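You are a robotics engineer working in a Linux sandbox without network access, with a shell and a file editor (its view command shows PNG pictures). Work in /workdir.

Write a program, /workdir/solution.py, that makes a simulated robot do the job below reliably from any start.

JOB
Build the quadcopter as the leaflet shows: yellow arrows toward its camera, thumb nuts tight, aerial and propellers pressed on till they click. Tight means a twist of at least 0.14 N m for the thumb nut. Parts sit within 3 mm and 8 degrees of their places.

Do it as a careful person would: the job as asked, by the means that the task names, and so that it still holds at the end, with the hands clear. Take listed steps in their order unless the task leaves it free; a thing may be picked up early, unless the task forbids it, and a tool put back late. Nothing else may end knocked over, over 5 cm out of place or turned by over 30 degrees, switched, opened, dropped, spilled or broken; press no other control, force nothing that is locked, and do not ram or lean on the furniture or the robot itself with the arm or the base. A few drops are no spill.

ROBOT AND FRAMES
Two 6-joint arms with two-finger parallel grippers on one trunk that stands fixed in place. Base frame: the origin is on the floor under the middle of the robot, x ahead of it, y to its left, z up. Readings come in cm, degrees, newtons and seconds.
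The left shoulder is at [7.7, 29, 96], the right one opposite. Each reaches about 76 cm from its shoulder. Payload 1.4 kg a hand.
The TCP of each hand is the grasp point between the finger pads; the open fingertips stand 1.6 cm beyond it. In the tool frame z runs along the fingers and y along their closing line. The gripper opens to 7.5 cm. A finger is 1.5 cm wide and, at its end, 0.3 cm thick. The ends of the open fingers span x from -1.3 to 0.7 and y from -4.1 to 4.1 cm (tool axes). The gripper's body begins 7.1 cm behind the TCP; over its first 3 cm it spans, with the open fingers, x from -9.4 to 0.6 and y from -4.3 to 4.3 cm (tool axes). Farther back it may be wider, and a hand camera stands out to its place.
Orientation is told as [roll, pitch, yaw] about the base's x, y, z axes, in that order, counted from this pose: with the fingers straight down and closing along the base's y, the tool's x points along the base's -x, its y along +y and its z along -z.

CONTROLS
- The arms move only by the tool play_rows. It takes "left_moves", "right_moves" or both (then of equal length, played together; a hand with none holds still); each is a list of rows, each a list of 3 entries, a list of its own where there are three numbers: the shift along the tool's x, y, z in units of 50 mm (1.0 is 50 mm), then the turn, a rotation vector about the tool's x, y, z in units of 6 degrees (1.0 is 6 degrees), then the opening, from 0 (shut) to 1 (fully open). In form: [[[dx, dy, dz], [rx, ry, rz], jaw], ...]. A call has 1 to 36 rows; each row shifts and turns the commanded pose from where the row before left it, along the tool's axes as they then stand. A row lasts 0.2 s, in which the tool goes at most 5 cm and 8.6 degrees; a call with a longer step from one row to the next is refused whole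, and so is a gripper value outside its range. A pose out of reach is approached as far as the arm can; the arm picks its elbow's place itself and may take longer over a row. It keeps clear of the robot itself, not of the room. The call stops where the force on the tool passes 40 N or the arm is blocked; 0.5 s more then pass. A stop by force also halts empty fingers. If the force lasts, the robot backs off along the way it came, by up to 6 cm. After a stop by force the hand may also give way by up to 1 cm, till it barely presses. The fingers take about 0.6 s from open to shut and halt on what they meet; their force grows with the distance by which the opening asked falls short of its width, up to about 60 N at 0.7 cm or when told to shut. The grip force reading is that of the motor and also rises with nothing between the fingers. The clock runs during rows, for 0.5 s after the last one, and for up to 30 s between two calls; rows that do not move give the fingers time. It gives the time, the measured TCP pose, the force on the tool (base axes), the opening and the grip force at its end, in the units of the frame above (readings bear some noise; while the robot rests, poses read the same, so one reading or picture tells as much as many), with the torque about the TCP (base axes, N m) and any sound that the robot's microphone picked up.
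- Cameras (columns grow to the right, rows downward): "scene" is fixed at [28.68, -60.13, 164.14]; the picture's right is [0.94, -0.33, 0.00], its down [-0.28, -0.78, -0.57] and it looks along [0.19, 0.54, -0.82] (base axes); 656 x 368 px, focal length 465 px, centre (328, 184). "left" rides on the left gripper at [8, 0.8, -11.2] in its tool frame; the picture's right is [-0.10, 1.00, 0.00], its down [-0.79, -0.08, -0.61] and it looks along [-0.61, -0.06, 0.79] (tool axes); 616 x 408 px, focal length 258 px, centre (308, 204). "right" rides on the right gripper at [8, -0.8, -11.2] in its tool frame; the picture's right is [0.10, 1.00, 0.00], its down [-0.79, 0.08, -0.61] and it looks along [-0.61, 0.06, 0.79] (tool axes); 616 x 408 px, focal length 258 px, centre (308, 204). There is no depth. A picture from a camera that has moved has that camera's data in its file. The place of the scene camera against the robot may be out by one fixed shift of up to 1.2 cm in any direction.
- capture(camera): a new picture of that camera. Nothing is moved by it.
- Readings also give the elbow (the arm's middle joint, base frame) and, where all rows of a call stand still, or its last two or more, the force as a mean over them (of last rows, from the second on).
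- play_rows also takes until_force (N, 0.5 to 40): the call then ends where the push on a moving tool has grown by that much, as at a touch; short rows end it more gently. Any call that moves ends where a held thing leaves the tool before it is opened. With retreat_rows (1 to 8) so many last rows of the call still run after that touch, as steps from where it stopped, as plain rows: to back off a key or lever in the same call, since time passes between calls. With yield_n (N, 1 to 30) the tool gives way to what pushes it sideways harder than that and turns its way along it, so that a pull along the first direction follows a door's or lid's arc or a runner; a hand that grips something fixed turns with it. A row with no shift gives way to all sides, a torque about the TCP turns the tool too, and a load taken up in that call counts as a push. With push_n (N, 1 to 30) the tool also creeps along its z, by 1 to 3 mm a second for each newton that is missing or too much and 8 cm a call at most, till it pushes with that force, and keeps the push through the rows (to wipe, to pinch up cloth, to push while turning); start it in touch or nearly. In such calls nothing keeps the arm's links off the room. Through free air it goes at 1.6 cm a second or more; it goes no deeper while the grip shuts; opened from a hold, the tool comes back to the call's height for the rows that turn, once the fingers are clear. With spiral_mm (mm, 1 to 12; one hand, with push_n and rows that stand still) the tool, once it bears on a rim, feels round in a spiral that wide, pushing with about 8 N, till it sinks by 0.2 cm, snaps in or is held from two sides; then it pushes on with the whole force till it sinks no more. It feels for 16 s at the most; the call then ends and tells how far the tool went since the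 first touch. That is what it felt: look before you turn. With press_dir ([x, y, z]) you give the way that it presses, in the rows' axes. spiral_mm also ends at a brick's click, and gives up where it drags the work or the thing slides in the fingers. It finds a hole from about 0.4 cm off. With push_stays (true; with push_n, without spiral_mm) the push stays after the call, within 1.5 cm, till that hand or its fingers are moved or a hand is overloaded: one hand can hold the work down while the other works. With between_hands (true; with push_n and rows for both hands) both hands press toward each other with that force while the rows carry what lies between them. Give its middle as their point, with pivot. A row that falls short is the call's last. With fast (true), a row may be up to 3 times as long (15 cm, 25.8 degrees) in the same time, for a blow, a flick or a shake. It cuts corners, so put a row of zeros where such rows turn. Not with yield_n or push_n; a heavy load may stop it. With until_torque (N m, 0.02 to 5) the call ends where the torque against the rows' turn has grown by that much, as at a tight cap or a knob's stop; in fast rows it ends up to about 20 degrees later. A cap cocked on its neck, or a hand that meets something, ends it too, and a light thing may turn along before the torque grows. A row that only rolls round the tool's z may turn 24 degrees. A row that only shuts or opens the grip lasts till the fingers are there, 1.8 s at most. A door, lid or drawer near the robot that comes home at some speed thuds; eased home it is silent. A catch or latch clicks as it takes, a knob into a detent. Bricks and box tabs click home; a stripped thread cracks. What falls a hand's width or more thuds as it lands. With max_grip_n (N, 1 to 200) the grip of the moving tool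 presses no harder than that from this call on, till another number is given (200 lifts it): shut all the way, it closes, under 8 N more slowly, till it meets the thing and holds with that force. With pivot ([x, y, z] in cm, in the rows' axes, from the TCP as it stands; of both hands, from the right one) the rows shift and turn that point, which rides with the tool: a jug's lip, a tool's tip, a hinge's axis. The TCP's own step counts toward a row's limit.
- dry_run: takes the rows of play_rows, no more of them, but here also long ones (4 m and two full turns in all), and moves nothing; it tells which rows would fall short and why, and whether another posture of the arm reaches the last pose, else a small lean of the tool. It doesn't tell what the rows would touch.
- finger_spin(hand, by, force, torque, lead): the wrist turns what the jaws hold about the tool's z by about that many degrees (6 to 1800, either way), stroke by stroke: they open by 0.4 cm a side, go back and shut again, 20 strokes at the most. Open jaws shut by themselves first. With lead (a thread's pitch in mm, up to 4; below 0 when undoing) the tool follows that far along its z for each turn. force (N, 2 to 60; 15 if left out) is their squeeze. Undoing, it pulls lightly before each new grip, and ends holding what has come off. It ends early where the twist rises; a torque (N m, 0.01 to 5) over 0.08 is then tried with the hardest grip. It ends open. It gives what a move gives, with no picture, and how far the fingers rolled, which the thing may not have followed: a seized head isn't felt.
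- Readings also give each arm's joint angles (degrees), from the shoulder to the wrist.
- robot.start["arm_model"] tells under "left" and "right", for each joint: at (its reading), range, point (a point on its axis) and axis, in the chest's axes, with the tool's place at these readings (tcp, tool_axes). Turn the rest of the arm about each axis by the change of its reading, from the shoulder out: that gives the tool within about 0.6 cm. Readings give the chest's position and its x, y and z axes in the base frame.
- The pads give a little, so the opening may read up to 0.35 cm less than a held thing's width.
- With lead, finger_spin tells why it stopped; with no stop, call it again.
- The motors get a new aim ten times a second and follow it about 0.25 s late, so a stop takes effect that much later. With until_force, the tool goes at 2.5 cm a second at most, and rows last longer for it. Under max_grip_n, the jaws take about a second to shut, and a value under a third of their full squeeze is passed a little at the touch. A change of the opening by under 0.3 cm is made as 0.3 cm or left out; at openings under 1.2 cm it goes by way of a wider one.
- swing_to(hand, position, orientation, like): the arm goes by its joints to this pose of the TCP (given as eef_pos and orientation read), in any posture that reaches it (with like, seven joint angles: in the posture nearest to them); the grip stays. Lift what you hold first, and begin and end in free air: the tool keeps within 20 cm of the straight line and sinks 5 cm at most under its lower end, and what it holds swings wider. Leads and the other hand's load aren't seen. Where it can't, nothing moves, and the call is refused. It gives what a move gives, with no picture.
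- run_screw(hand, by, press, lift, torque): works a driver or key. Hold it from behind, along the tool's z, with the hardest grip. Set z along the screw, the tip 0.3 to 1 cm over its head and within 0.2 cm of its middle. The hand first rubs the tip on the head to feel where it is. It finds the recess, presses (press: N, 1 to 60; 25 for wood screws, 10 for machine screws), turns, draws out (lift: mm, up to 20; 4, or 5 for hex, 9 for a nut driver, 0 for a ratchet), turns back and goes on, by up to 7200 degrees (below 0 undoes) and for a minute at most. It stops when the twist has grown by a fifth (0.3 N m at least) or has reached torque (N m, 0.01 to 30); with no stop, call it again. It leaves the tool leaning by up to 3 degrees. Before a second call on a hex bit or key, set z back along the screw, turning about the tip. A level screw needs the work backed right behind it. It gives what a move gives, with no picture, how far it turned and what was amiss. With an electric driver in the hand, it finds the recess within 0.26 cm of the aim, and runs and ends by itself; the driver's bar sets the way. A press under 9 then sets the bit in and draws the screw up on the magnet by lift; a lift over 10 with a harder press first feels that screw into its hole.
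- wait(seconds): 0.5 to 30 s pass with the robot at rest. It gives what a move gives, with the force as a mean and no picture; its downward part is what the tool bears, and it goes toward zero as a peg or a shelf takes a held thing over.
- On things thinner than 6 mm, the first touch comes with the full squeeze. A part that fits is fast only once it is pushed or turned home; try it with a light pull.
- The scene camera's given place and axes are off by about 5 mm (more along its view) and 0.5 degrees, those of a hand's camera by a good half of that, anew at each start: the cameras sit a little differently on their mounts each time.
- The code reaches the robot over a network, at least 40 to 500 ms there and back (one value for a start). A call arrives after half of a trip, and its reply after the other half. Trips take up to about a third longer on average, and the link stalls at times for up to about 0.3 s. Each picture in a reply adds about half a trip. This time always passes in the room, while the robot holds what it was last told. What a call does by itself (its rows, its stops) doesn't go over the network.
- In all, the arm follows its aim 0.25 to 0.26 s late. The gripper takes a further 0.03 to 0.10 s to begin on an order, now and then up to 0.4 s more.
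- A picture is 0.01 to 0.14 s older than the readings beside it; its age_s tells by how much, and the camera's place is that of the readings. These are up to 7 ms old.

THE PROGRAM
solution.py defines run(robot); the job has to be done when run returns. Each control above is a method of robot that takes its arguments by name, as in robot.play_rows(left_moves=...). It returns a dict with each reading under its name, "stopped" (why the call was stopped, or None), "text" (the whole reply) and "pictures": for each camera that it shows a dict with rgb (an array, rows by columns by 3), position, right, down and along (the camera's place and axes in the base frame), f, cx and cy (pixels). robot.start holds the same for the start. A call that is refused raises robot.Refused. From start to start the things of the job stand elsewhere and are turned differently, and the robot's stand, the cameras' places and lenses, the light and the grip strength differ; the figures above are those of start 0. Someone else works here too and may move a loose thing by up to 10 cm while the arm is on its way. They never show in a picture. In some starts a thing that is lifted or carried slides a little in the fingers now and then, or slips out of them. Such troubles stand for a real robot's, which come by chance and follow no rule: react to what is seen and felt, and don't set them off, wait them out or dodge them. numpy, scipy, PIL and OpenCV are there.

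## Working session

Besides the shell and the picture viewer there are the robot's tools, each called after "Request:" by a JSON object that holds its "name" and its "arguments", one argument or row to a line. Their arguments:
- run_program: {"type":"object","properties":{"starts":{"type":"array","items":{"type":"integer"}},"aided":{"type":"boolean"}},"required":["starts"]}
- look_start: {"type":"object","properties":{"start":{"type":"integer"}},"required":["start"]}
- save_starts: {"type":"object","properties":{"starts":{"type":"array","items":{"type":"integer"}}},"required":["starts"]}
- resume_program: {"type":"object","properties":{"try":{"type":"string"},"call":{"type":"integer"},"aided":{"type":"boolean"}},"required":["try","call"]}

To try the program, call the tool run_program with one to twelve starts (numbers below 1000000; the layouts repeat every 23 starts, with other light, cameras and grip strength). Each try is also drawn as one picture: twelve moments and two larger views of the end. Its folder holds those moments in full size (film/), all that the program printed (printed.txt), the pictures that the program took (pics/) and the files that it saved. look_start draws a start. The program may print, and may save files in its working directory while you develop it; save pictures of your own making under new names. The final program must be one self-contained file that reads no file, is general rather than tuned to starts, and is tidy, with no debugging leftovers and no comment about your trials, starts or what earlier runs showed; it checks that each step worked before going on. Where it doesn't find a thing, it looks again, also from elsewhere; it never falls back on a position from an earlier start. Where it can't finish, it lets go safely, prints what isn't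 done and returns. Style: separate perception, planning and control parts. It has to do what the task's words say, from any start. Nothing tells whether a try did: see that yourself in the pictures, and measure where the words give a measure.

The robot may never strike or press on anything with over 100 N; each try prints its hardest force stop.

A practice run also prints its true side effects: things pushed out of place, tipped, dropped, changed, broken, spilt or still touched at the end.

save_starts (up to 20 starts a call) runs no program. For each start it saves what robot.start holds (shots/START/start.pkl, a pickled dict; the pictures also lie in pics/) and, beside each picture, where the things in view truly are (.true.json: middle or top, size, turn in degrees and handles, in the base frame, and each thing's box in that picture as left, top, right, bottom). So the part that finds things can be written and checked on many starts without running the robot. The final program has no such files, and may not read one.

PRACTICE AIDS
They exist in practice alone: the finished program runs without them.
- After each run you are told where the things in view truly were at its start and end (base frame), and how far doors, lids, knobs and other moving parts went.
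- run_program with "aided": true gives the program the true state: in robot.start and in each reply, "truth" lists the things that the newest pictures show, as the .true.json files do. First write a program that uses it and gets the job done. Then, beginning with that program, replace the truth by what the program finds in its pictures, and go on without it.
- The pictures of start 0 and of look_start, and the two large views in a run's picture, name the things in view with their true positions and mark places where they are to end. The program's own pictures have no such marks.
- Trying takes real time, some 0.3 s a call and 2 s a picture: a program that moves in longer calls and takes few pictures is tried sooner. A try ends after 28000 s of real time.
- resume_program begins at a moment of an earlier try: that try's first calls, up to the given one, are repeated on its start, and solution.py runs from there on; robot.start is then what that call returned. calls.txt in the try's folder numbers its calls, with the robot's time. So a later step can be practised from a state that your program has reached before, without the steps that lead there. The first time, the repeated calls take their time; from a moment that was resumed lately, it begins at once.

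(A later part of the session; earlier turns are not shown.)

```bash
cd /workdir; ls -la . src dev; wc -l src/* dev/*.py; cat build.sh
```

```text
.:
total 48
drwxr-xr-x  8 agent agent 4096 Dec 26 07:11 .
drwxr-xr-x 22 root  root  4096 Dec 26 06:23 ..
-rwxr-xr-x  1 agent agent  105 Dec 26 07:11 build.sh
drwxr-xr-x  2 agent agent 4096 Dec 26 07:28 dev
drwxr-xr-x  2 agent agent 4096 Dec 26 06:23 pics
drwxr-xr-x 14 agent agent 4096 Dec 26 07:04 runs
drwxr-xr-x 25 agent agent 4096 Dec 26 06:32 shots
-rw-r--r--  1 agent agent 7880 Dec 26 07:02 solution.py
drwxr-xr-x  2 agent agent 4096 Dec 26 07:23 src
drwxr-xr-x  3 agent agent 4096 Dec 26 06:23 start0

dev:
total 60
drwxr-xr-x 2 agent agent  4096 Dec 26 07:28 .
drwxr-xr-x 8 agent agent  4096 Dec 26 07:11 ..
-rw-r--r-- 1 agent agent   127 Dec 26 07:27 all.py
-rw-r--r-- 1 agent agent  3464 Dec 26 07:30 data.py
-rw-r--r-- 1 agent agent   278 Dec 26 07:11 env.py
-rw-r--r-- 1 agent agent  1451 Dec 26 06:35 kin.py
-rw-r--r-- 1 agent agent   943 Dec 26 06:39 mont.py
-rw-r--r-- 1 agent agent  3304 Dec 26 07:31 params.pkl
-rw-r--r-- 1 agent agent  4487 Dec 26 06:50 sfm.py
-rw-r--r-- 1 agent agent 11607 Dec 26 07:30 shapes.py
-rw-r--r-- 1 agent agent  4025 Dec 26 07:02 x1.py
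-rw-r--r-- 1 agent agent  2404 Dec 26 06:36 xlib.py

src:
total 56
drwxr-xr-x 2 agent agent  4096 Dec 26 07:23 .
drwxr-xr-x 8 agent agent  4096 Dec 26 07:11 ..
-rw-r--r-- 1 agent agent  8660 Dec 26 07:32 10_geometry.py
-rw-r--r-- 1 agent agent   686 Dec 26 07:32 20_parts.py
-rw-r--r-- 1 agent agent  7012 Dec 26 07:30 30_kinematics.py
-rw-r--r-- 1 agent agent  8256 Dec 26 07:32 40_views.py
-rw-r--r-- 1 agent agent 10515 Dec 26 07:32 45_fit.py
  213 src/10_geometry.py
   11 src/20_parts.py
  149 src/30_kinematics.py
  154 src/40_views.py
  194 src/45_fit.py
    1 dev/all.py
   55 dev/data.py
    6 dev/env.py
   27 dev/kin.py
   17 dev/mont.py
   73 dev/sfm.py
  159 dev/shapes.py
   62 dev/x1.py
   43 dev/xlib.py
 1164 total
#!/bin/bash
# usage: build.sh [extra files]  -> solution.py
cd /workdir; cat src/*.py "$@" > solution.py
```

```bash
cd /workdir; cat src/10_geometry.py src/20_parts.py src/30_kinematics.py
```

```text
"""Builds the quadcopter of the leaflet with two arms and their hand cameras.

Lengths are in cm and angles in radians unless a name says otherwise. A pose is a 4 x 4 matrix in
the robot's base frame.
"""
import functools
import itertools
import math

import cv2
import numpy as np
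from scipy.spatial import ConvexHull
from scipy.spatial.transform import Rotation

# ======================================================================================== geometry

X, Y, Z = np.eye(3)
rad = np.radians
norm = np.linalg.norm


def unit(v):
    return v / np.maximum(norm(v, axis=-1, keepdims=True), 1e-9)


def wrap(angle):
    return (angle + np.pi) % (2 * np.pi) - np.pi


def skew(v):
    s = np.zeros(np.shape(v)[:-1] + (3, 3))
    s[..., 0, 1], s[..., 0, 2], s[..., 1, 2] = -v[..., 2], v[..., 1], -v[..., 0]
    return s - np.swapaxes(s, -1, -2)


def pose(rotation=np.eye(3), position=(0, 0, 0)):
    rotation, position = np.asarray(rotation, float), np.asarray(position, float)
    t = np.zeros(np.broadcast_shapes(rotation.shape[:-2], position.shape[:-1]) + (4, 4))
    t[..., :3, :3], t[..., :3, 3], t[..., 3, 3] = rotation, position, 1
    return t


def shift(x=0.0, y=0.0, z=0.0):
    return pose(position=np.stack(np.broadcast_arrays(x, y, z), -1))


def turn(axis, angle, about=(0, 0, 0)):
    """The pose that turns about the unit vector axis through the point about."""
    k, a = skew(np.asarray(axis, float)), np.asarray(angle, float)[..., None, None]
    r = np.eye(3) + np.sin(a) * k + (1 - np.cos(a)) * (k @ k)
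    about = np.asarray(about, float)
    return pose(r, about - (r @ about[..., None])[..., 0])


def inverse(t):
    r = np.swapaxes(t[..., :3, :3], -1, -2)
    return pose(r, -(r @ t[..., :3, 3:])[..., 0])


def apply(t, points):
    points = np.asarray(points, float)
    if points.ndim == 1:
        return t[..., :3, :3] @ points + t[..., :3, 3]
    return points @ np.swapaxes(t[..., :3, :3], -1, -2) + t[..., None, :3, 3]


def rotvec(r):
    return Rotation.from_matrix(r[..., :3, :3]).as_rotvec()


def nudge(step):
    """The pose of a shift step[:3] and a rotation vector step[3:]."""
    return pose(Rotation.from_rotvec(step[3:]).as_matrix(), step[:3])


def offset(a, b):
    """The step for which a @ nudge(step) is b."""
    d = inverse(a) @ b
    return np.r_[d[:3, 3], rotvec(d)]


def adjoint(t):
    """Maps a small step in the axes of pose t to the same motion in the base frame."""
    r = t[:3, :3]
    return np.block([[r, skew(t[:3, 3]) @ r], [np.zeros((3, 3)), r]])


def moved(t, by):
    return pose(position=by) @ t


def heading(v):
    return np.arctan2(v[..., 1], v[..., 0])


def angle_between(a, b):
    return np.arccos(np.clip(np.sum(unit(a) * unit(b), -1), -1, 1))


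def blend(a, b, count):
    """Poses at equal steps after a, up to b."""
    share = np.arange(1, count + 1)[:, None] / count
    spin = Rotation.from_rotvec(share * rotvec(a[:3, :3].T @ b[:3, :3])).as_matrix()
    return pose(a[:3, :3] @ spin, a[:3, 3] + share * (b[:3, 3] - a[:3, 3]))


class Solid:
    """A convex solid of one material; top names another material for its upper face."""

    def __init__(self, corners, material, top=None):
        self.corners, self.material, self.top = np.asarray(corners, float), material, top

    def placed(self, t):
        return Solid(apply(t, self.corners), self.material, self.top)


def box(xs, ys, zs, material, top=None):
    return Solid(list(itertools.product(xs, ys, zs)), material, top)


def lathe(profile, material, top=None, at=(0, 0), sides=20):
    """A round solid about an upright axis, from (radius, height) pairs."""
    a = np.arange(sides) * 2 * np.pi / sides
    grow = 2 / (1 + math.cos(math.pi / sides))
    rings = [np.c_[at[0] + r * grow * np.cos(a), at[1] + r * grow * np.sin(a), np.full(sides, z)]
             for r, z in profile]
    return Solid(np.vstack(rings), material, top)


def rod(radius, zs, material, top=None, at=(0, 0), sides=20):
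    return lathe([(radius, z) for z in zs], material, top, at, sides)


def prism(outline, zs, material):
    return Solid([(x, y, z) for x, y in outline for z in zs], material)


class Shape:
    """A rigid union of convex solids, with points along its edges and on its faces."""
    SPACING = 0.22

    def __init__(self, solids):
        planes, materials, self.starts, edges, skin = [], [], [], [], []
        for solid in solids:
            first = len(planes)
            self.starts.append(first)
            hull = ConvexHull(solid.corners)
            same = np.abs(hull.equations[:, None] - hull.equations).max(-1) < 1e-4
            kept, face = np.unique(same.argmax(1), return_inverse=True)
            planes += list(hull.equations[kept])
            materials += [MATERIALS.index(solid.top if solid.top and plane[2] > 0.95 else solid.material)
                          for plane in hull.equations[kept]]
            edges += self._edge_points(hull, face + first)
            skin += self._face_points(hull, face + first)
        planes, edges, skin = np.array(planes), np.vstack(edges), np.vstack(skin)
        self.normals, self.levels, self.materials = planes[:, :3], -planes[:, 3], np.array(materials)
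        self.corners = np.vstack([solid.corners for solid in solids])
        self.low, self.high = self.corners.min(0), self.corners.max(0)
        self.middle = (self.low + self.high) / 2
        self.radius = norm(self.corners - self.middle, axis=1).max()
        edges = edges[self.depth(edges[:, :3]) < 0.02]
        self.edge_points, self.edge_tangents = edges[:, :3], edges[:, 3:6]
        self.edge_faces, self.edge_lengths = edges[:, 6:8].astype(int), edges[:, 8]
        a, b = self.edge_faces.T
        self.edge_creases = (np.sum(self.normals[a] * self.normals[b], 1) < 0.8) | (self.materials[a] != self.materials[b])
        faces = skin[:, 3].astype(int)
        bare = self.depth(skin[:, :3] + 0.02 * self.normals[faces]) < 0
        self.skin_points, self.skin_faces = skin[bare, :3], faces[bare]
        cloud = np.vstack([self.corners, self.edge_points, self.skin_points])
        self.cloud = cloud[np.unique(np.round(cloud / 0.3), axis=0, return_index=True)[1]]

    def _edge_points(self, hull, face):
        out = []
        for i, (corners, neighbours) in enumerate(zip(hull.simplices, hull.neighbors)):
            for k, j in enumerate(neighbours):
                if face[i] < face[j]:
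                    a, b = hull.points[np.delete(corners, k)]
                    length = norm(b - a)
                    n = max(1, round(length / self.SPACING))
                    along = a + (np.arange(n)[:, None] + 0.5) / n * (b - a)
                    out.append(np.c_[along, np.tile([*(b - a) / length, face[i], face[j], length / n], (n, 1))])
        return out

    def _face_points(self, hull, face):
        a, b, c = np.swapaxes(hull.points[hull.simplices], 0, 1)
        area = np.cumsum(norm(np.cross(b - a, c - a), axis=1) / 2)
        k = np.arange(max(4, int(area[-1] / 0.08))) + 0.5
        i = np.searchsorted(area, k / len(k) * area[-1])
        s, t = np.sqrt(k * 0.7548777 % 1)[:, None], (k * 0.5698403 % 1)[:, None]
        return [np.c_[a[i] * (1 - s) + s * (b[i] * (1 - t) + c[i] * t), face[i]]]

    def depth(self, points):
        """How far points lie inside the shape; outside, at most their distance, negated."""
        outside = np.maximum.reduceat(points @ self.normals.T - self.levels, self.starts, axis=-1)
        return -outside.min(-1)

    def cast(self, origin, directions):
        """The range and the face at which rays from origin meet the shape (inf, -1 if they miss)."""
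        ranges, faces = np.full(len(directions), np.inf), np.full(len(directions), -1)
        origins = np.broadcast_to(origin, directions.shape)
        ends = (np.stack([self.low, self.high])[:, None] - origins) / (directions + 1e-12)
        near = np.flatnonzero(ends.min(0).max(1) <= ends.max(0).min(1))
        if len(near):
            rate = directions[near].astype(np.float32) @ self.normals.T.astype(np.float32) + 1e-12
            room = self.levels - (origin if np.ndim(origin) == 1 else origin[near]) @ self.normals.T
            reach = room.astype(np.float32) / rate
            entries = np.where(rate < 0, reach, -np.inf)
            enter = np.maximum.reduceat(entries, self.starts, axis=1)
            leave = np.minimum.reduceat(np.where(rate > 0, reach, np.inf), self.starts, axis=1)
            first = np.where((enter <= leave) & (enter > 0), enter, np.inf).min(1)
            ranges[near] = first
            faces[near] = np.where(np.isfinite(first), (entries == first[:, None]).argmax(1), -1)
        return ranges, faces


# =========================================================================================== parts

# Each material's colour relative to the mat's: hue and its spread, range of saturation, range of lightness.
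COLOURS = {"mat": (0, 0, (0, 0), (0.55, 1.25)), "white": (40, 10, (0.09, 0.17), (0.5, 1.8)),
           "dark": (10, 60, (0, 0.1), (0, 0.52)), "red": (0, 5, (0.6, 2), (0.08, 0.85)),
           "orange": (20, 5, (0.7, 1.6), (0.2, 1.25)), "yellow": (52, 9, (0.4, 1.2), (0.2, 1.5)),
           "green": (143, 12, (0.25, 0.9), (0.08, 0.8)), "blue": (223, 8, (0.4, 1.2), (0.12, 1.1))}
MATERIALS = [*COLOURS, "mixed"]
MAT, MIXED = MATERIALS.index("mat"), MATERIALS.index("mixed")


# ====================================================================================== kinematics

SIDES = ("left", "right")
FINGERS_DOWN = np.diag([-1.0, 1.0, -1.0])
MOVING_JOINTS = [0, 1, 3, 4, 5, 6]


def read_pose(reply, side):
    spin = Rotation.from_euler("xyz", reply[side + "_orientation"], degrees=True).as_matrix()
    return pose(spin @ FINGERS_DOWN, reply[side + "_eef_pos"])


def read_joints(reply, side):
    return rad(reply[side + "_joint angles"])[MOVING_JOINTS]


def lens_pose(picture):
    axes = np.array([picture["right"], picture["down"], picture["along"]]).T
    return pose(Rotation.from_matrix(axes).as_matrix(), picture["position"])


class Chain:
    """One arm's joints, and the calibration that leads from its readings to where it truly is.

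    The calibration holds six joint offsets, the give of four joints under the hand's weight, and the
    steps from the stated to the true place of the camera on the hand and of the arm in the room.
    """
    STRETCHED = rad([0, 90, 0, 0, 90, 0])
    USUAL = np.r_[np.zeros(6), rad([0.008, 0.0, 0.035, 0.04]), np.zeros(12)]
    SPREAD = np.r_[rad([1, 1.5, 1.5, 2.5, 2, 2]), rad([0.01, 0.01, 0.03, 0.04]),
                   [0.25] * 3, rad([0.3] * 3), [0.8] * 3, rad([1.0] * 3)]

    def __init__(self, start, side):
        model = start["arm_model"][side]
        chest = pose(np.array(start["chest axes"]).T, start["chest position"])
        self.side, self.sign = side, 1 if side == "left" else -1
        self.rest = rad(model["at"])[MOVING_JOINTS]
        self.limits = rad(model["range"])[MOVING_JOINTS]
        self.points = apply(chest, np.array(model["point"])[MOVING_JOINTS])
        self.axes = unit(np.array(model["axis"])[MOVING_JOINTS] @ chest[:3, :3].T)
        self.tool = chest @ pose(Rotation.from_matrix(np.array(model["tool_axes"]).T).as_matrix(), model["tcp"])
        self.mount = inverse(read_pose(start, side)) @ lens_pose(start["pictures"][side])
        self.calibration = self.USUAL.copy()
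        tool, points, _ = self.forward(self.STRETCHED)
        self.foot = np.r_[points[0, :2], points[1, 2]]
        upper, fore = points[2] - points[1], points[3] - points[2]
        wrist = np.array([points[4, 0], points[5, 1], points[5, 2]])
        self.lengths = points[1, 0] - points[0, 0], norm(upper), norm(fore), wrist[0] - points[3, 0]
        self.crook = math.atan2(fore[2], fore[0])
        self.wrist = apply(inverse(tool), wrist)

    def forward(self, joints):
        """The tool's pose, and a point on and the direction of each joint's axis."""
        t, points, axes = np.eye(4), [], []
        for i in range(6):
            t = t @ turn(self.axes[i], joints[..., i] - self.rest[i], self.points[i])
            points.append(apply(t, self.points[i]))
            axes.append(t[..., :3, :3] @ self.axes[i])
        return t @ self.tool, np.stack(points, -2), np.stack(axes, -2)

    def _solve(self, tool):
        """Joint angles for tool poses, and how much longer the arm could stretch there."""
        step, upper, fore, hand = self.lengths
        wrist = apply(tool, self.wrist) - self.foot
        swing = heading(wrist)
        r = turn(Z, -swing)[..., :3, :3] @ tool[..., :3, :3]
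        pitch = np.arctan2(-r[..., 2, 2], r[..., 0, 2])
        side = np.arcsin(np.clip(r[..., 1, 2], -1, 1))
        roll = np.arctan2(-r[..., 1, 0], r[..., 1, 1])
        out = np.hypot(wrist[..., 0], wrist[..., 1]) - step - hand * np.cos(pitch)
        up = wrist[..., 2] + hand * np.sin(pitch)
        span = np.hypot(out, up)
        bend = np.arccos(np.clip((span ** 2 - upper ** 2 - fore ** 2) / (2 * upper * fore), -1, 1))
        shoulder = np.arctan2(out, up) - np.arctan2(fore * np.sin(bend), upper + fore * np.cos(bend))
        elbow = bend + self.crook
        joints = np.stack([-self.sign * swing, shoulder, elbow, wrap(pitch + np.pi / 2 - shoulder - elbow),
                           np.pi / 2 + self.sign * side, self.sign * roll], -1)
        return joints, upper + fore - span

    def _loads(self, joints):
        """The lever of the hand's weight about the four joints that give under it."""
        tool, points, axes = self.forward(joints)
        lever = apply(tool, [-3, 0, -9])[..., None, :] - points
        return np.sum(axes * np.cross(lever, -Z), -1)[..., 1:5]

    def slack(self, joints):
        """True joint angles less the read ones."""
        error = np.zeros(np.shape(joints)) + self.calibration[:6]
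        error[..., 1:5] += self.calibration[6:10] * self._loads(joints)
        return error

    def joints_for(self, tool):
        """The joint readings at which the tool truly has these poses, and the room left to the
        nearest limit, in cm at the tool (below 0: out of reach)."""
        true, spare = self._solve(inverse(self.placement()) @ tool)
        joints = true - self.slack(true)
        to_limit = np.minimum(joints - self.limits[:, 0], self.limits[:, 1] - joints).min(-1)
        to_straight = joints[..., 2] - self.crook - rad(12)
        return joints, np.minimum(np.minimum(spare - 0.25, 10 * to_straight), 20 * to_limit)

    def true_tool(self, joints):
        return self.placement() @ self.forward(joints + self.slack(joints))[0]

    def corrected(self, read, joints):
        """The true pose of the tool when it reads so."""
        return self.true_tool(joints) @ inverse(self.forward(joints)[0]) @ read

    def true_mount(self):
        return self.mount @ nudge(self.calibration[10:16])

    def placement(self):
        return shift(*self.foot) @ nudge(self.calibration[16:]) @ shift(*-self.foot)

    def move_by(self, t):
        """Places the whole arm anew, after a change t of the base frame."""
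        self.calibration[16:] = offset(shift(*self.foot), t @ self.placement() @ shift(*self.foot))

    def sensitivity(self, joints):
        """The motion of the tool in the base frame for each value of the calibration."""
        _, points, axes = self.forward(joints + self.slack(joints))
        motion = adjoint(self.placement()) @ np.hstack([np.cross(points, axes), axes]).T
        whole = adjoint(self.placement() @ shift(*self.foot))
        return np.hstack([motion, motion[:, 1:5] * self._loads(joints), np.zeros((6, 6)), whole])


class Stance:
    """One arm at rest: its readings, and where its tool and its lens truly are.

    The fix is the small step in the tool's axes that pictures have shown beyond the calibration.
    """

    def __init__(self, chain, read, joints, width):
        self.chain, self.side, self.read, self.joints, self.width = chain, chain.side, read, joints, width
        self.fix = np.eye(4)
        self.refresh()

    def refresh(self):
        self.tool = self.chain.corrected(self.read, self.joints) @ self.fix
        self.lens = self.tool @ self.chain.true_mount()

    def tool_rates(self):
        return self.chain.sensitivity(self.joints)

    def lens_rates(self):
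        rates = self.tool_rates()
        rates[:, 10:16] = adjoint(self.lens)
        return rates
```

```bash
cd /workdir; cat src/40_views.py src/45_fit.py
```

```text
# ============================================================================ perception: pictures

@functools.cache
def material_table():
    """How likely each material is, for every colour in steps of 1/36 of the mat's."""
    red, green, blue = (np.indices((64, 64, 64), np.float32).reshape(3, -1) + 0.5) / 36
    lightness = (red + green + blue) / 3
    tint = ((2 * red - green - blue) / 6 ** 0.5 + 1j * (green - blue) / 2 ** 0.5) / (lightness + 0.15)
    noise, table = 0.02 + 0.012 / (lightness + 0.1), []
    for hue, spread, saturations, lightnesses in COLOURS.values():
        turned = tint * np.exp(-1j * rad(hue))
        nearest = np.clip(turned.real, *saturations)
        misfit = (((turned.real - nearest) / (noise + 0.2 * saturations[0])) ** 2
                  + (turned.imag / (noise + rad(spread) * nearest)) ** 2
                  + ((lightness - np.clip(lightness, *lightnesses)) / 0.06) ** 2)
        table.append((1 + misfit / 4) ** -2)
    table = np.array(table + [0 * lightness], np.float32)
    return (table / (table.sum(0) + 0.05)).T.copy()


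def shares(colours, materials):
    """How likely it is that colours, relative to the mat's, are of these materials."""
    steps = np.minimum(colours * 36, 63).astype(np.int32)
    return material_table()[steps[..., 0] * 4096 + steps[..., 1] * 64 + steps[..., 2], materials]


class View:
    """A picture from a hand's camera, with the stances of both arms when it was taken."""

    def __init__(self, picture, side, stances):
        self.rgb, self.side, self.stances, self.stance = picture["rgb"], side, stances, stances[side]
        self.focal, self.centre = picture["f"], np.array([picture["cx"], picture["cy"]]) - 0.5
        self.size = np.array(self.rgb.shape[1::-1])
        self.mat_colour = np.array([160, 172, 188], np.float32)

    @property
    def eye(self):
        return self.stance.lens[:3, 3]

    def project(self, points):
        """The pixels of points and their distances along the view."""
        local = (points - self.eye) @ self.stance.lens[:3, :3]
        return self.centre + self.focal * local[..., :2] / np.maximum(local[..., 2:], 0.5), local[..., 2]

    def rays(self, pixels):
        flat = (np.asarray(pixels, float) - self.centre) / self.focal
        return unit(np.concatenate([flat, np.ones_like(flat[..., :1])], -1) @ self.stance.lens[:3, :3].T)

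    def on_level(self, pixels, height):
        rays = self.rays(pixels)
        return self.eye + rays * ((height - self.eye[2]) / np.minimum(rays[..., 2], -1e-3))[..., None]

    def covers(self, pixels, border=2):
        return np.all((pixels > border) & (pixels < self.size - 1 - border), -1)

    def pixel_rates(self, points):
        """The change of the pixels of points with their motion (n x 2 x 3)."""
        axes = self.stance.lens[:3, :3]
        local = (points - self.eye) @ axes
        depth = np.maximum(local[:, 2], 0.5)
        rates = np.zeros((len(points), 2, 3))
        rates[:, 0, 0] = rates[:, 1, 1] = 1
        rates[:, :, 2] = -local[:, :2] / depth[:, None]
        return rates @ axes.T * (self.focal / depth)[:, None, None]

    def colours(self, pixels):
        """The colours at rows of pixels, relative to the mat's."""
        found = cv2.remap(self.rgb, pixels.astype(np.float32), None, cv2.INTER_LINEAR, borderMode=cv2.BORDER_REPLICATE)
        return found / self.mat_colour

    def clear_of_hand(self):
        """A mask of the pixels that the camera's own hand can't cover."""
        mask = np.full(self.rgb.shape[:2], 255, np.uint8)
        outline = np.array([[-73, -49], [77, -49], [207, 86], [172, 204], [-158, 204], [-193, 91]]) + self.centre
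        return cv2.fillPoly(mask, [outline.astype(np.int32)], 0)


def match_features(views):
    """Follows small features from picture to picture: rows of (view, feature, column, row)."""
    finder, found = cv2.SIFT_create(1200, contrastThreshold=0.02), []
    for view in views:
        keys, marks = finder.detectAndCompute(cv2.cvtColor(view.rgb, cv2.COLOR_RGB2GRAY), view.clear_of_hand())
        found.append((np.array([key.pt for key in keys]) - 0.25, np.sqrt(marks / marks.sum(1, keepdims=True))))
    leader = {}

    def root(key):
        while leader.setdefault(key, key) != key:
            key = leader[key]
        return key

    for i, j in itertools.combinations(range(len(views)), 2):
        likeness = found[i][1] @ found[j][1].T
        best = likeness.argmax(1)
        second, first = np.sqrt(np.maximum(2 - 2 * np.partition(likeness, -2, axis=1)[:, -2:], 0)).T
        a = np.flatnonzero((first < 0.75 * second) & (likeness.argmax(0)[best] == np.arange(len(best))))
        rays_a, rays_b = views[i].rays(found[i][0][a]), views[j].rays(found[j][0][best[a]])
        across = np.cross(unit(views[j].eye - views[i].eye), rays_a)
        a = a[np.abs(np.sum(across * rays_b, 1)) < 0.15]
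        if len(a) < 12:
            continue
        flat = [(found[k][0][rows] - views[k].centre) / views[k].focal for k, rows in ((i, a), (j, best[a]))]
        essential, agree = cv2.findEssentialMat(*flat, np.eye(3), cv2.USAC_ACCURATE, 0.999, 1 / views[i].focal)
        if essential is not None and agree.sum() >= 12:
            for k in a[agree.ravel() > 0]:
                leader[root((i, k))] = root((j, best[k]))
    tracks = {}
    for key in list(leader):
        tracks.setdefault(root(key), []).append(key)
    tracks = [t for t in tracks.values() if len({i for i, _ in t}) == len(t)]
    return np.array([(i, n, *found[i][0][k]) for n, track in enumerate(tracks) for i, k in track])


def calibrate_on_features(views, chains):
    """Finds the arms' calibration that lets the rays to each matched feature meet."""
    rows = match_features(views)
    which, track, pixels = rows[:, 0].astype(int), rows[:, 1].astype(int), rows[:, 2:]
    groups = [np.flatnonzero(which == i) for i in range(len(views))]
    count, size = track.max() + 1, len(Chain.USUAL)
    rays, eyes = np.zeros((2, len(rows), 3))
    for view, group in zip(views, groups):
        rays[group], eyes[group] = view.rays(pixels[group]), view.eye
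    across = np.eye(3) - rays[:, :, None] * rays[:, None]
    normal, right = np.zeros((count, 3, 3)), np.zeros((count, 3))
    np.add.at(normal, track, across + 0.003 * np.eye(3))
    np.add.at(right, track, (across @ eyes[..., None])[..., 0] + 0.003 * (eyes + 50 * rays))
    points = np.linalg.solve(normal, right[..., None])[..., 0]
    stiffness = np.tile(Chain.SPREAD, 2) ** -2
    for tolerance in np.maximum(25 * 0.8 ** np.arange(24), 0.8):
        misses, depths = np.zeros((len(rows), 2)), np.zeros(len(rows))
        by_point, by_arm = np.zeros((len(rows), 2, 3)), np.zeros((len(rows), 2, 2 * size))
        for view, group in zip(views, groups):
            at = points[track[group]]
            misses[group], depths[group] = view.project(at)
            by_point[group] = rates = view.pixel_rates(at)
            first = SIDES.index(view.side) * size
            by_arm[group, :, first:first + size] = np.concatenate([-rates, rates @ skew(at)], 2) @ view.stance.lens_rates()
        misses -= pixels
        weights = ((depths > 5) / np.hypot(tolerance, norm(misses, axis=1)))[:, None, None]
        by_point, by_arm, misses = by_point * weights, by_arm * weights, misses[..., None] * weights
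        own, shared = np.zeros((count, 3, 3)), np.zeros((count, 3, 2 * size + 1))
        np.add.at(own, track, np.swapaxes(by_point, 1, 2) @ by_point)
        np.add.at(shared, track, np.swapaxes(by_point, 1, 2) @ np.concatenate([by_arm, misses], 2))
        solved = np.linalg.solve(own * (1 + 1e-4 * np.eye(3)) + 1e-4 * np.eye(3), shared)
        flat = np.concatenate([by_arm, misses], 2).reshape(-1, 2 * size + 1)
        system = flat.T @ flat - shared.reshape(-1, 2 * size + 1).T @ solved.reshape(-1, 2 * size + 1)
        drift = np.concatenate([chains[side].calibration - Chain.USUAL for side in SIDES])
        step = -np.linalg.solve(system[:-1, :-1] + np.diag(stiffness), system[:-1, -1] + stiffness * drift)
        points -= solved[..., -1] + solved[..., :-1] @ step
        for side, part in zip(SIDES, step.reshape(2, -1)):
            chains[side].calibration += part
        for view in views:
            view.stance.refresh()


# ======================================================================= perception: fitting shapes

USE_FINGERS = False
class Body:
    """A shape in the scene. Its pose is in the base frame, or in the tool's if a hand carries it."""

    def __init__(self, shape, at, carrier=None):
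        self.shape, self.pose, self.carrier = shape, at, carrier

    def seen_at(self, view):
        return view.stances[self.carrier].tool @ self.pose if self.carrier else self.pose


class Stage:
    """The bodies that one view may show, the hands among them, for casting its rays."""

    def __init__(self, view, bodies):
        self.view = view
        hands = [body for stance in view.stances.values() for body in hand_bodies(stance, stance is view.stance)]
        self.fingers = hands[:2] if view.side == SIDES[0] else hands[-3:-1]
        self.bodies = list(bodies) + hands
        self.poses = np.array([body.seen_at(view) for body in self.bodies])
        towards = np.array([apply(at, body.shape.middle) for at, body in zip(self.poses, self.bodies)]) - view.eye
        self.distances, self.bearings = norm(towards, axis=1), unit(towards)
        self.radii = np.array([body.shape.radius for body in self.bodies])
        share = self.radii / self.distances
        self.cones = np.where(share < 1, np.sqrt(np.maximum(1 - share ** 2, 0)), -1)

    def cast(self, pixels, farthest=np.inf, without=None):
        """For the rays through pixels: the range, the body's number, the material and the normal met."""
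        rays, count = self.view.rays(pixels), len(pixels)
        ranges, met = np.full(count, np.inf), np.full(count, -1)
        materials, normals = np.zeros(count, int), np.tile(Z, (count, 1))
        within = (rays @ self.bearings.T >= self.cones) & (self.distances - self.radii < farthest)
        for k in np.flatnonzero(within.any(0)):
            if self.bodies[k] is without:
                continue
            rows, shape, at = np.flatnonzero(within[:, k]), self.bodies[k].shape, self.poses[k]
            found, faces = shape.cast(apply(inverse(at), self.view.eye), rays[rows] @ at[:3, :3])
            nearer = found < ranges[rows]
            rows, faces = rows[nearer], faces[nearer]
            ranges[rows], met[rows] = found[nearer], k
            materials[rows], normals[rows] = shape.materials[faces], shape.normals[faces] @ at[:3, :3].T
        return ranges, met, materials, normals


class Outline:
    """Points on the edges of a body that a view shows, and where across them the picture has an edge."""
    STEP = 0.5

    def __init__(self, stage, body, reach):
        view, shape = stage.view, body.shape
        number = stage.bodies.index(body)
        at = stage.poses[number]
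        self.view, self.body = view, body
        self.offsets = np.arange(-reach, reach + 0.01, self.STEP)
        facing = (shape.normals @ apply(inverse(at), view.eye) > shape.levels)[shape.edge_faces]
        rows = np.flatnonzero((facing[:, 0] != facing[:, 1]) | (facing[:, 0] & shape.edge_creases))
        pixels, depths = view.project(apply(at, shape.edge_points[rows]))
        rows = rows[view.covers(pixels, 3) & (depths > 3)]
        self.rows = rows[:0]
        if len(rows) < 4:
            return
        points = apply(at, shape.edge_points[rows])
        along = (view.pixel_rates(points) @ (shape.edge_tangents[rows] @ at[:3, :3].T)[..., None])[..., 0]
        covered = np.cumsum(np.minimum(norm(along, axis=1) * shape.edge_lengths[rows], 2.5))
        spacing = max(2.5, covered[-1] / 400)
        picked = np.flatnonzero(np.diff(np.floor(covered / spacing), prepend=0) > 0)
        rows, points, across = rows[picked], points[picked], unit(along[picked, ::-1] * [1, -1])
        pixels, distances = view.project(points)[0], norm(points - view.eye, axis=1)
        flanks = stage.cast(np.vstack([pixels - 0.9 * across, pixels + 0.9 * across]))
        ranges, met, materials, normals = [np.stack(np.split(values, 2)) for values in flanks]
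        own = (met == number) & (np.abs(ranges - distances) < 0.15 + 0.02 * distances)
        hidden = (met != number) & (ranges < distances - 0.3)
        plain = (materials[0] == materials[1]) & (np.sum(normals[0] * normals[1], 1) > 0.8)
        shown = own.any(0) & ~hidden.any(0) & ~plain
        self.rows, self.pixels, self.across = rows[shown], pixels[shown], across[shown]
        self.materials = materials[:, shown]
        if len(self.rows):
            self._measure()

    def _measure(self):
        """Finds the colour steps across the edges, and rates them by the materials on their two sides."""
        reach = self.offsets[-1] + 1.5
        line = np.arange(-reach, reach + 0.01, self.STEP)
        colours = self.view.colours(self.pixels[:, None] + line[:, None] * self.across[:, None])
        size = norm(colours[:, 5:-1] - colours[:, 1:-5], axis=2)
        before, here, after = size[:, :-2], size[:, 1:-1], size[:, 2:]
        bend = np.minimum(before - 2 * here + after, -1e-6)
        self.places = self.offsets[1:-1] + self.STEP * np.clip((before - after) / (2 * bend), -1, 1)
        first, second = [shares(colours, materials[:, None]) for materials in self.materials]
        self.clear = self.materials[0] != self.materials[1]
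        contrast = np.clip((first - second)[:, 1:-7] - (first - second)[:, 7:-1], 0.04, 1)
        alike = np.where(self.materials[0, :, None] == MIXED, 0.4, 0.6 * first[:, 1:-7] * first[:, 7:-1])
        self.ratings = ((here >= before) & (here > after)) * here ** 2 / (here ** 2 + 0.2 ** 2)
        self.ratings *= np.where(self.clear[:, None], contrast, alike)

    def misses(self, tolerance):
        """The body's edge points, how far the picture's edges lie from them, and the trust in each."""
        points = apply(self.body.seen_at(self.view), self.body.shape.edge_points[self.rows])
        drift = np.sum((self.view.project(points)[0] - self.pixels) * self.across, 1)
        gaps = self.places - drift[:, None]
        shares = self.ratings * np.exp(-0.5 * (gaps / tolerance) ** 2)
        total = shares.sum(1)
        return points, np.sum(shares * gaps, 1) / (total + 1e-9), total / (total + 0.15)

    def equations(self, tolerance):
        """Normal equations for a small motion of the body against the lens, in the base frame."""
        points, gaps, trust = self.misses(tolerance)
        pull = np.sum(self.view.pixel_rates(points) * self.across[..., None], 1)
        rates = np.hstack([pull, np.cross(points, pull)])
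        weighted = rates.T * trust * np.where(self.clear, 1, 0.3) / max(tolerance, 0.8) ** 2
        return weighted @ rates, weighted @ gaps


class Fit:
    """Moves bodies, stances and, if asked, the calibration till edges lie on those of the pictures.

    Each free body comes with a belief: a pose, and the information on a step from it.
    """
    FIX_SPREAD = np.r_[[0.12] * 3, rad([0.25] * 3)]

    def __init__(self, views, bodies, beliefs, marks=(), chains=None):
        self.views, self.bodies, self.beliefs, self.chains = views, bodies, beliefs, chains or {}
        self.marks = list(beliefs) + [body for body in marks if body not in beliefs]
        self.stances = list(dict.fromkeys(view.stance for view in views))
        self.slots, self.size = {}, 0
        for thing in [*beliefs, *self.stances, *self.chains.values()]:
            width = len(Chain.USUAL) if isinstance(thing, Chain) else 6
            self.slots[thing], self.size = np.arange(self.size, self.size + width), self.size + width
        self.outlines, self.information = [], None

    def run(self, *reaches):
        for reach in reaches:
            self.outlines = []
            for view in self.views:
                stage = Stage(view, self.bodies)
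                marks = self.marks + (stage.fingers if self.chains and USE_FINGERS else [])
                self.outlines += [Outline(stage, body, reach) for body in marks]
            self.outlines = [outline for outline in self.outlines if len(outline.rows) >= 4]
            for tolerance in np.geomspace(reach / 2, max(reach / 8, 0.7), 5):
                self._step(tolerance)
        return self

    def _links(self, outline):
        """The unknowns that move an outline's body against the lens, and their rates."""
        view, body = outline.view, outline.body
        links = [(view.stance, -adjoint(view.stance.tool)), (body, adjoint(body.seen_at(view)))]
        if self.chains:
            links.append((view.stance.chain, -view.stance.lens_rates()))
        if body.carrier:
            carrier = view.stances[body.carrier]
            links.append((carrier, adjoint(carrier.tool)))
            if self.chains:
                links.append((carrier.chain, carrier.tool_rates()))
        rates = np.zeros((6, self.size))
        for thing, rate in links:
            if thing in self.slots:
                rates[:, self.slots[thing]] += rate
        used = np.flatnonzero(rates.any(0))
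        return used, rates[:, used]

    def _priors(self):
        for body, (mean, information) in self.beliefs.items():
            yield body, information, offset(body.pose, mean)
        for stance in self.stances:
            yield stance, np.diag(self.FIX_SPREAD ** -2), offset(stance.fix, np.eye(4))
        for chain in self.chains.values():
            yield chain, np.diag(Chain.SPREAD ** -2), Chain.USUAL - chain.calibration

    def _step(self, tolerance):
        normal, right = np.zeros((self.size, self.size)), np.zeros(self.size)
        for thing, information, way in self._priors():
            normal[np.ix_(self.slots[thing], self.slots[thing])] += information
            right[self.slots[thing]] += information @ way
        for outline in self.outlines:
            (square, pull), (used, rates) = outline.equations(tolerance), self._links(outline)
            normal[np.ix_(used, used)] += rates.T @ square @ rates
            right[used] += rates.T @ pull
        self.information = normal
        step = np.linalg.solve(normal, right)
        for body in self.beliefs:
            body.pose = body.pose @ nudge(step[self.slots[body]])
        for chain in self.chains.values():
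            chain.calibration += step[self.slots[chain]]
        for stance in self.stances:
            stance.fix = stance.fix @ nudge(step[self.slots[stance]])
            stance.refresh()

    def spread(self, body):
        """The covariance of a step from the body's fitted pose."""
        return np.linalg.inv(self.information)[np.ix_(self.slots[body], self.slots[body])]
```

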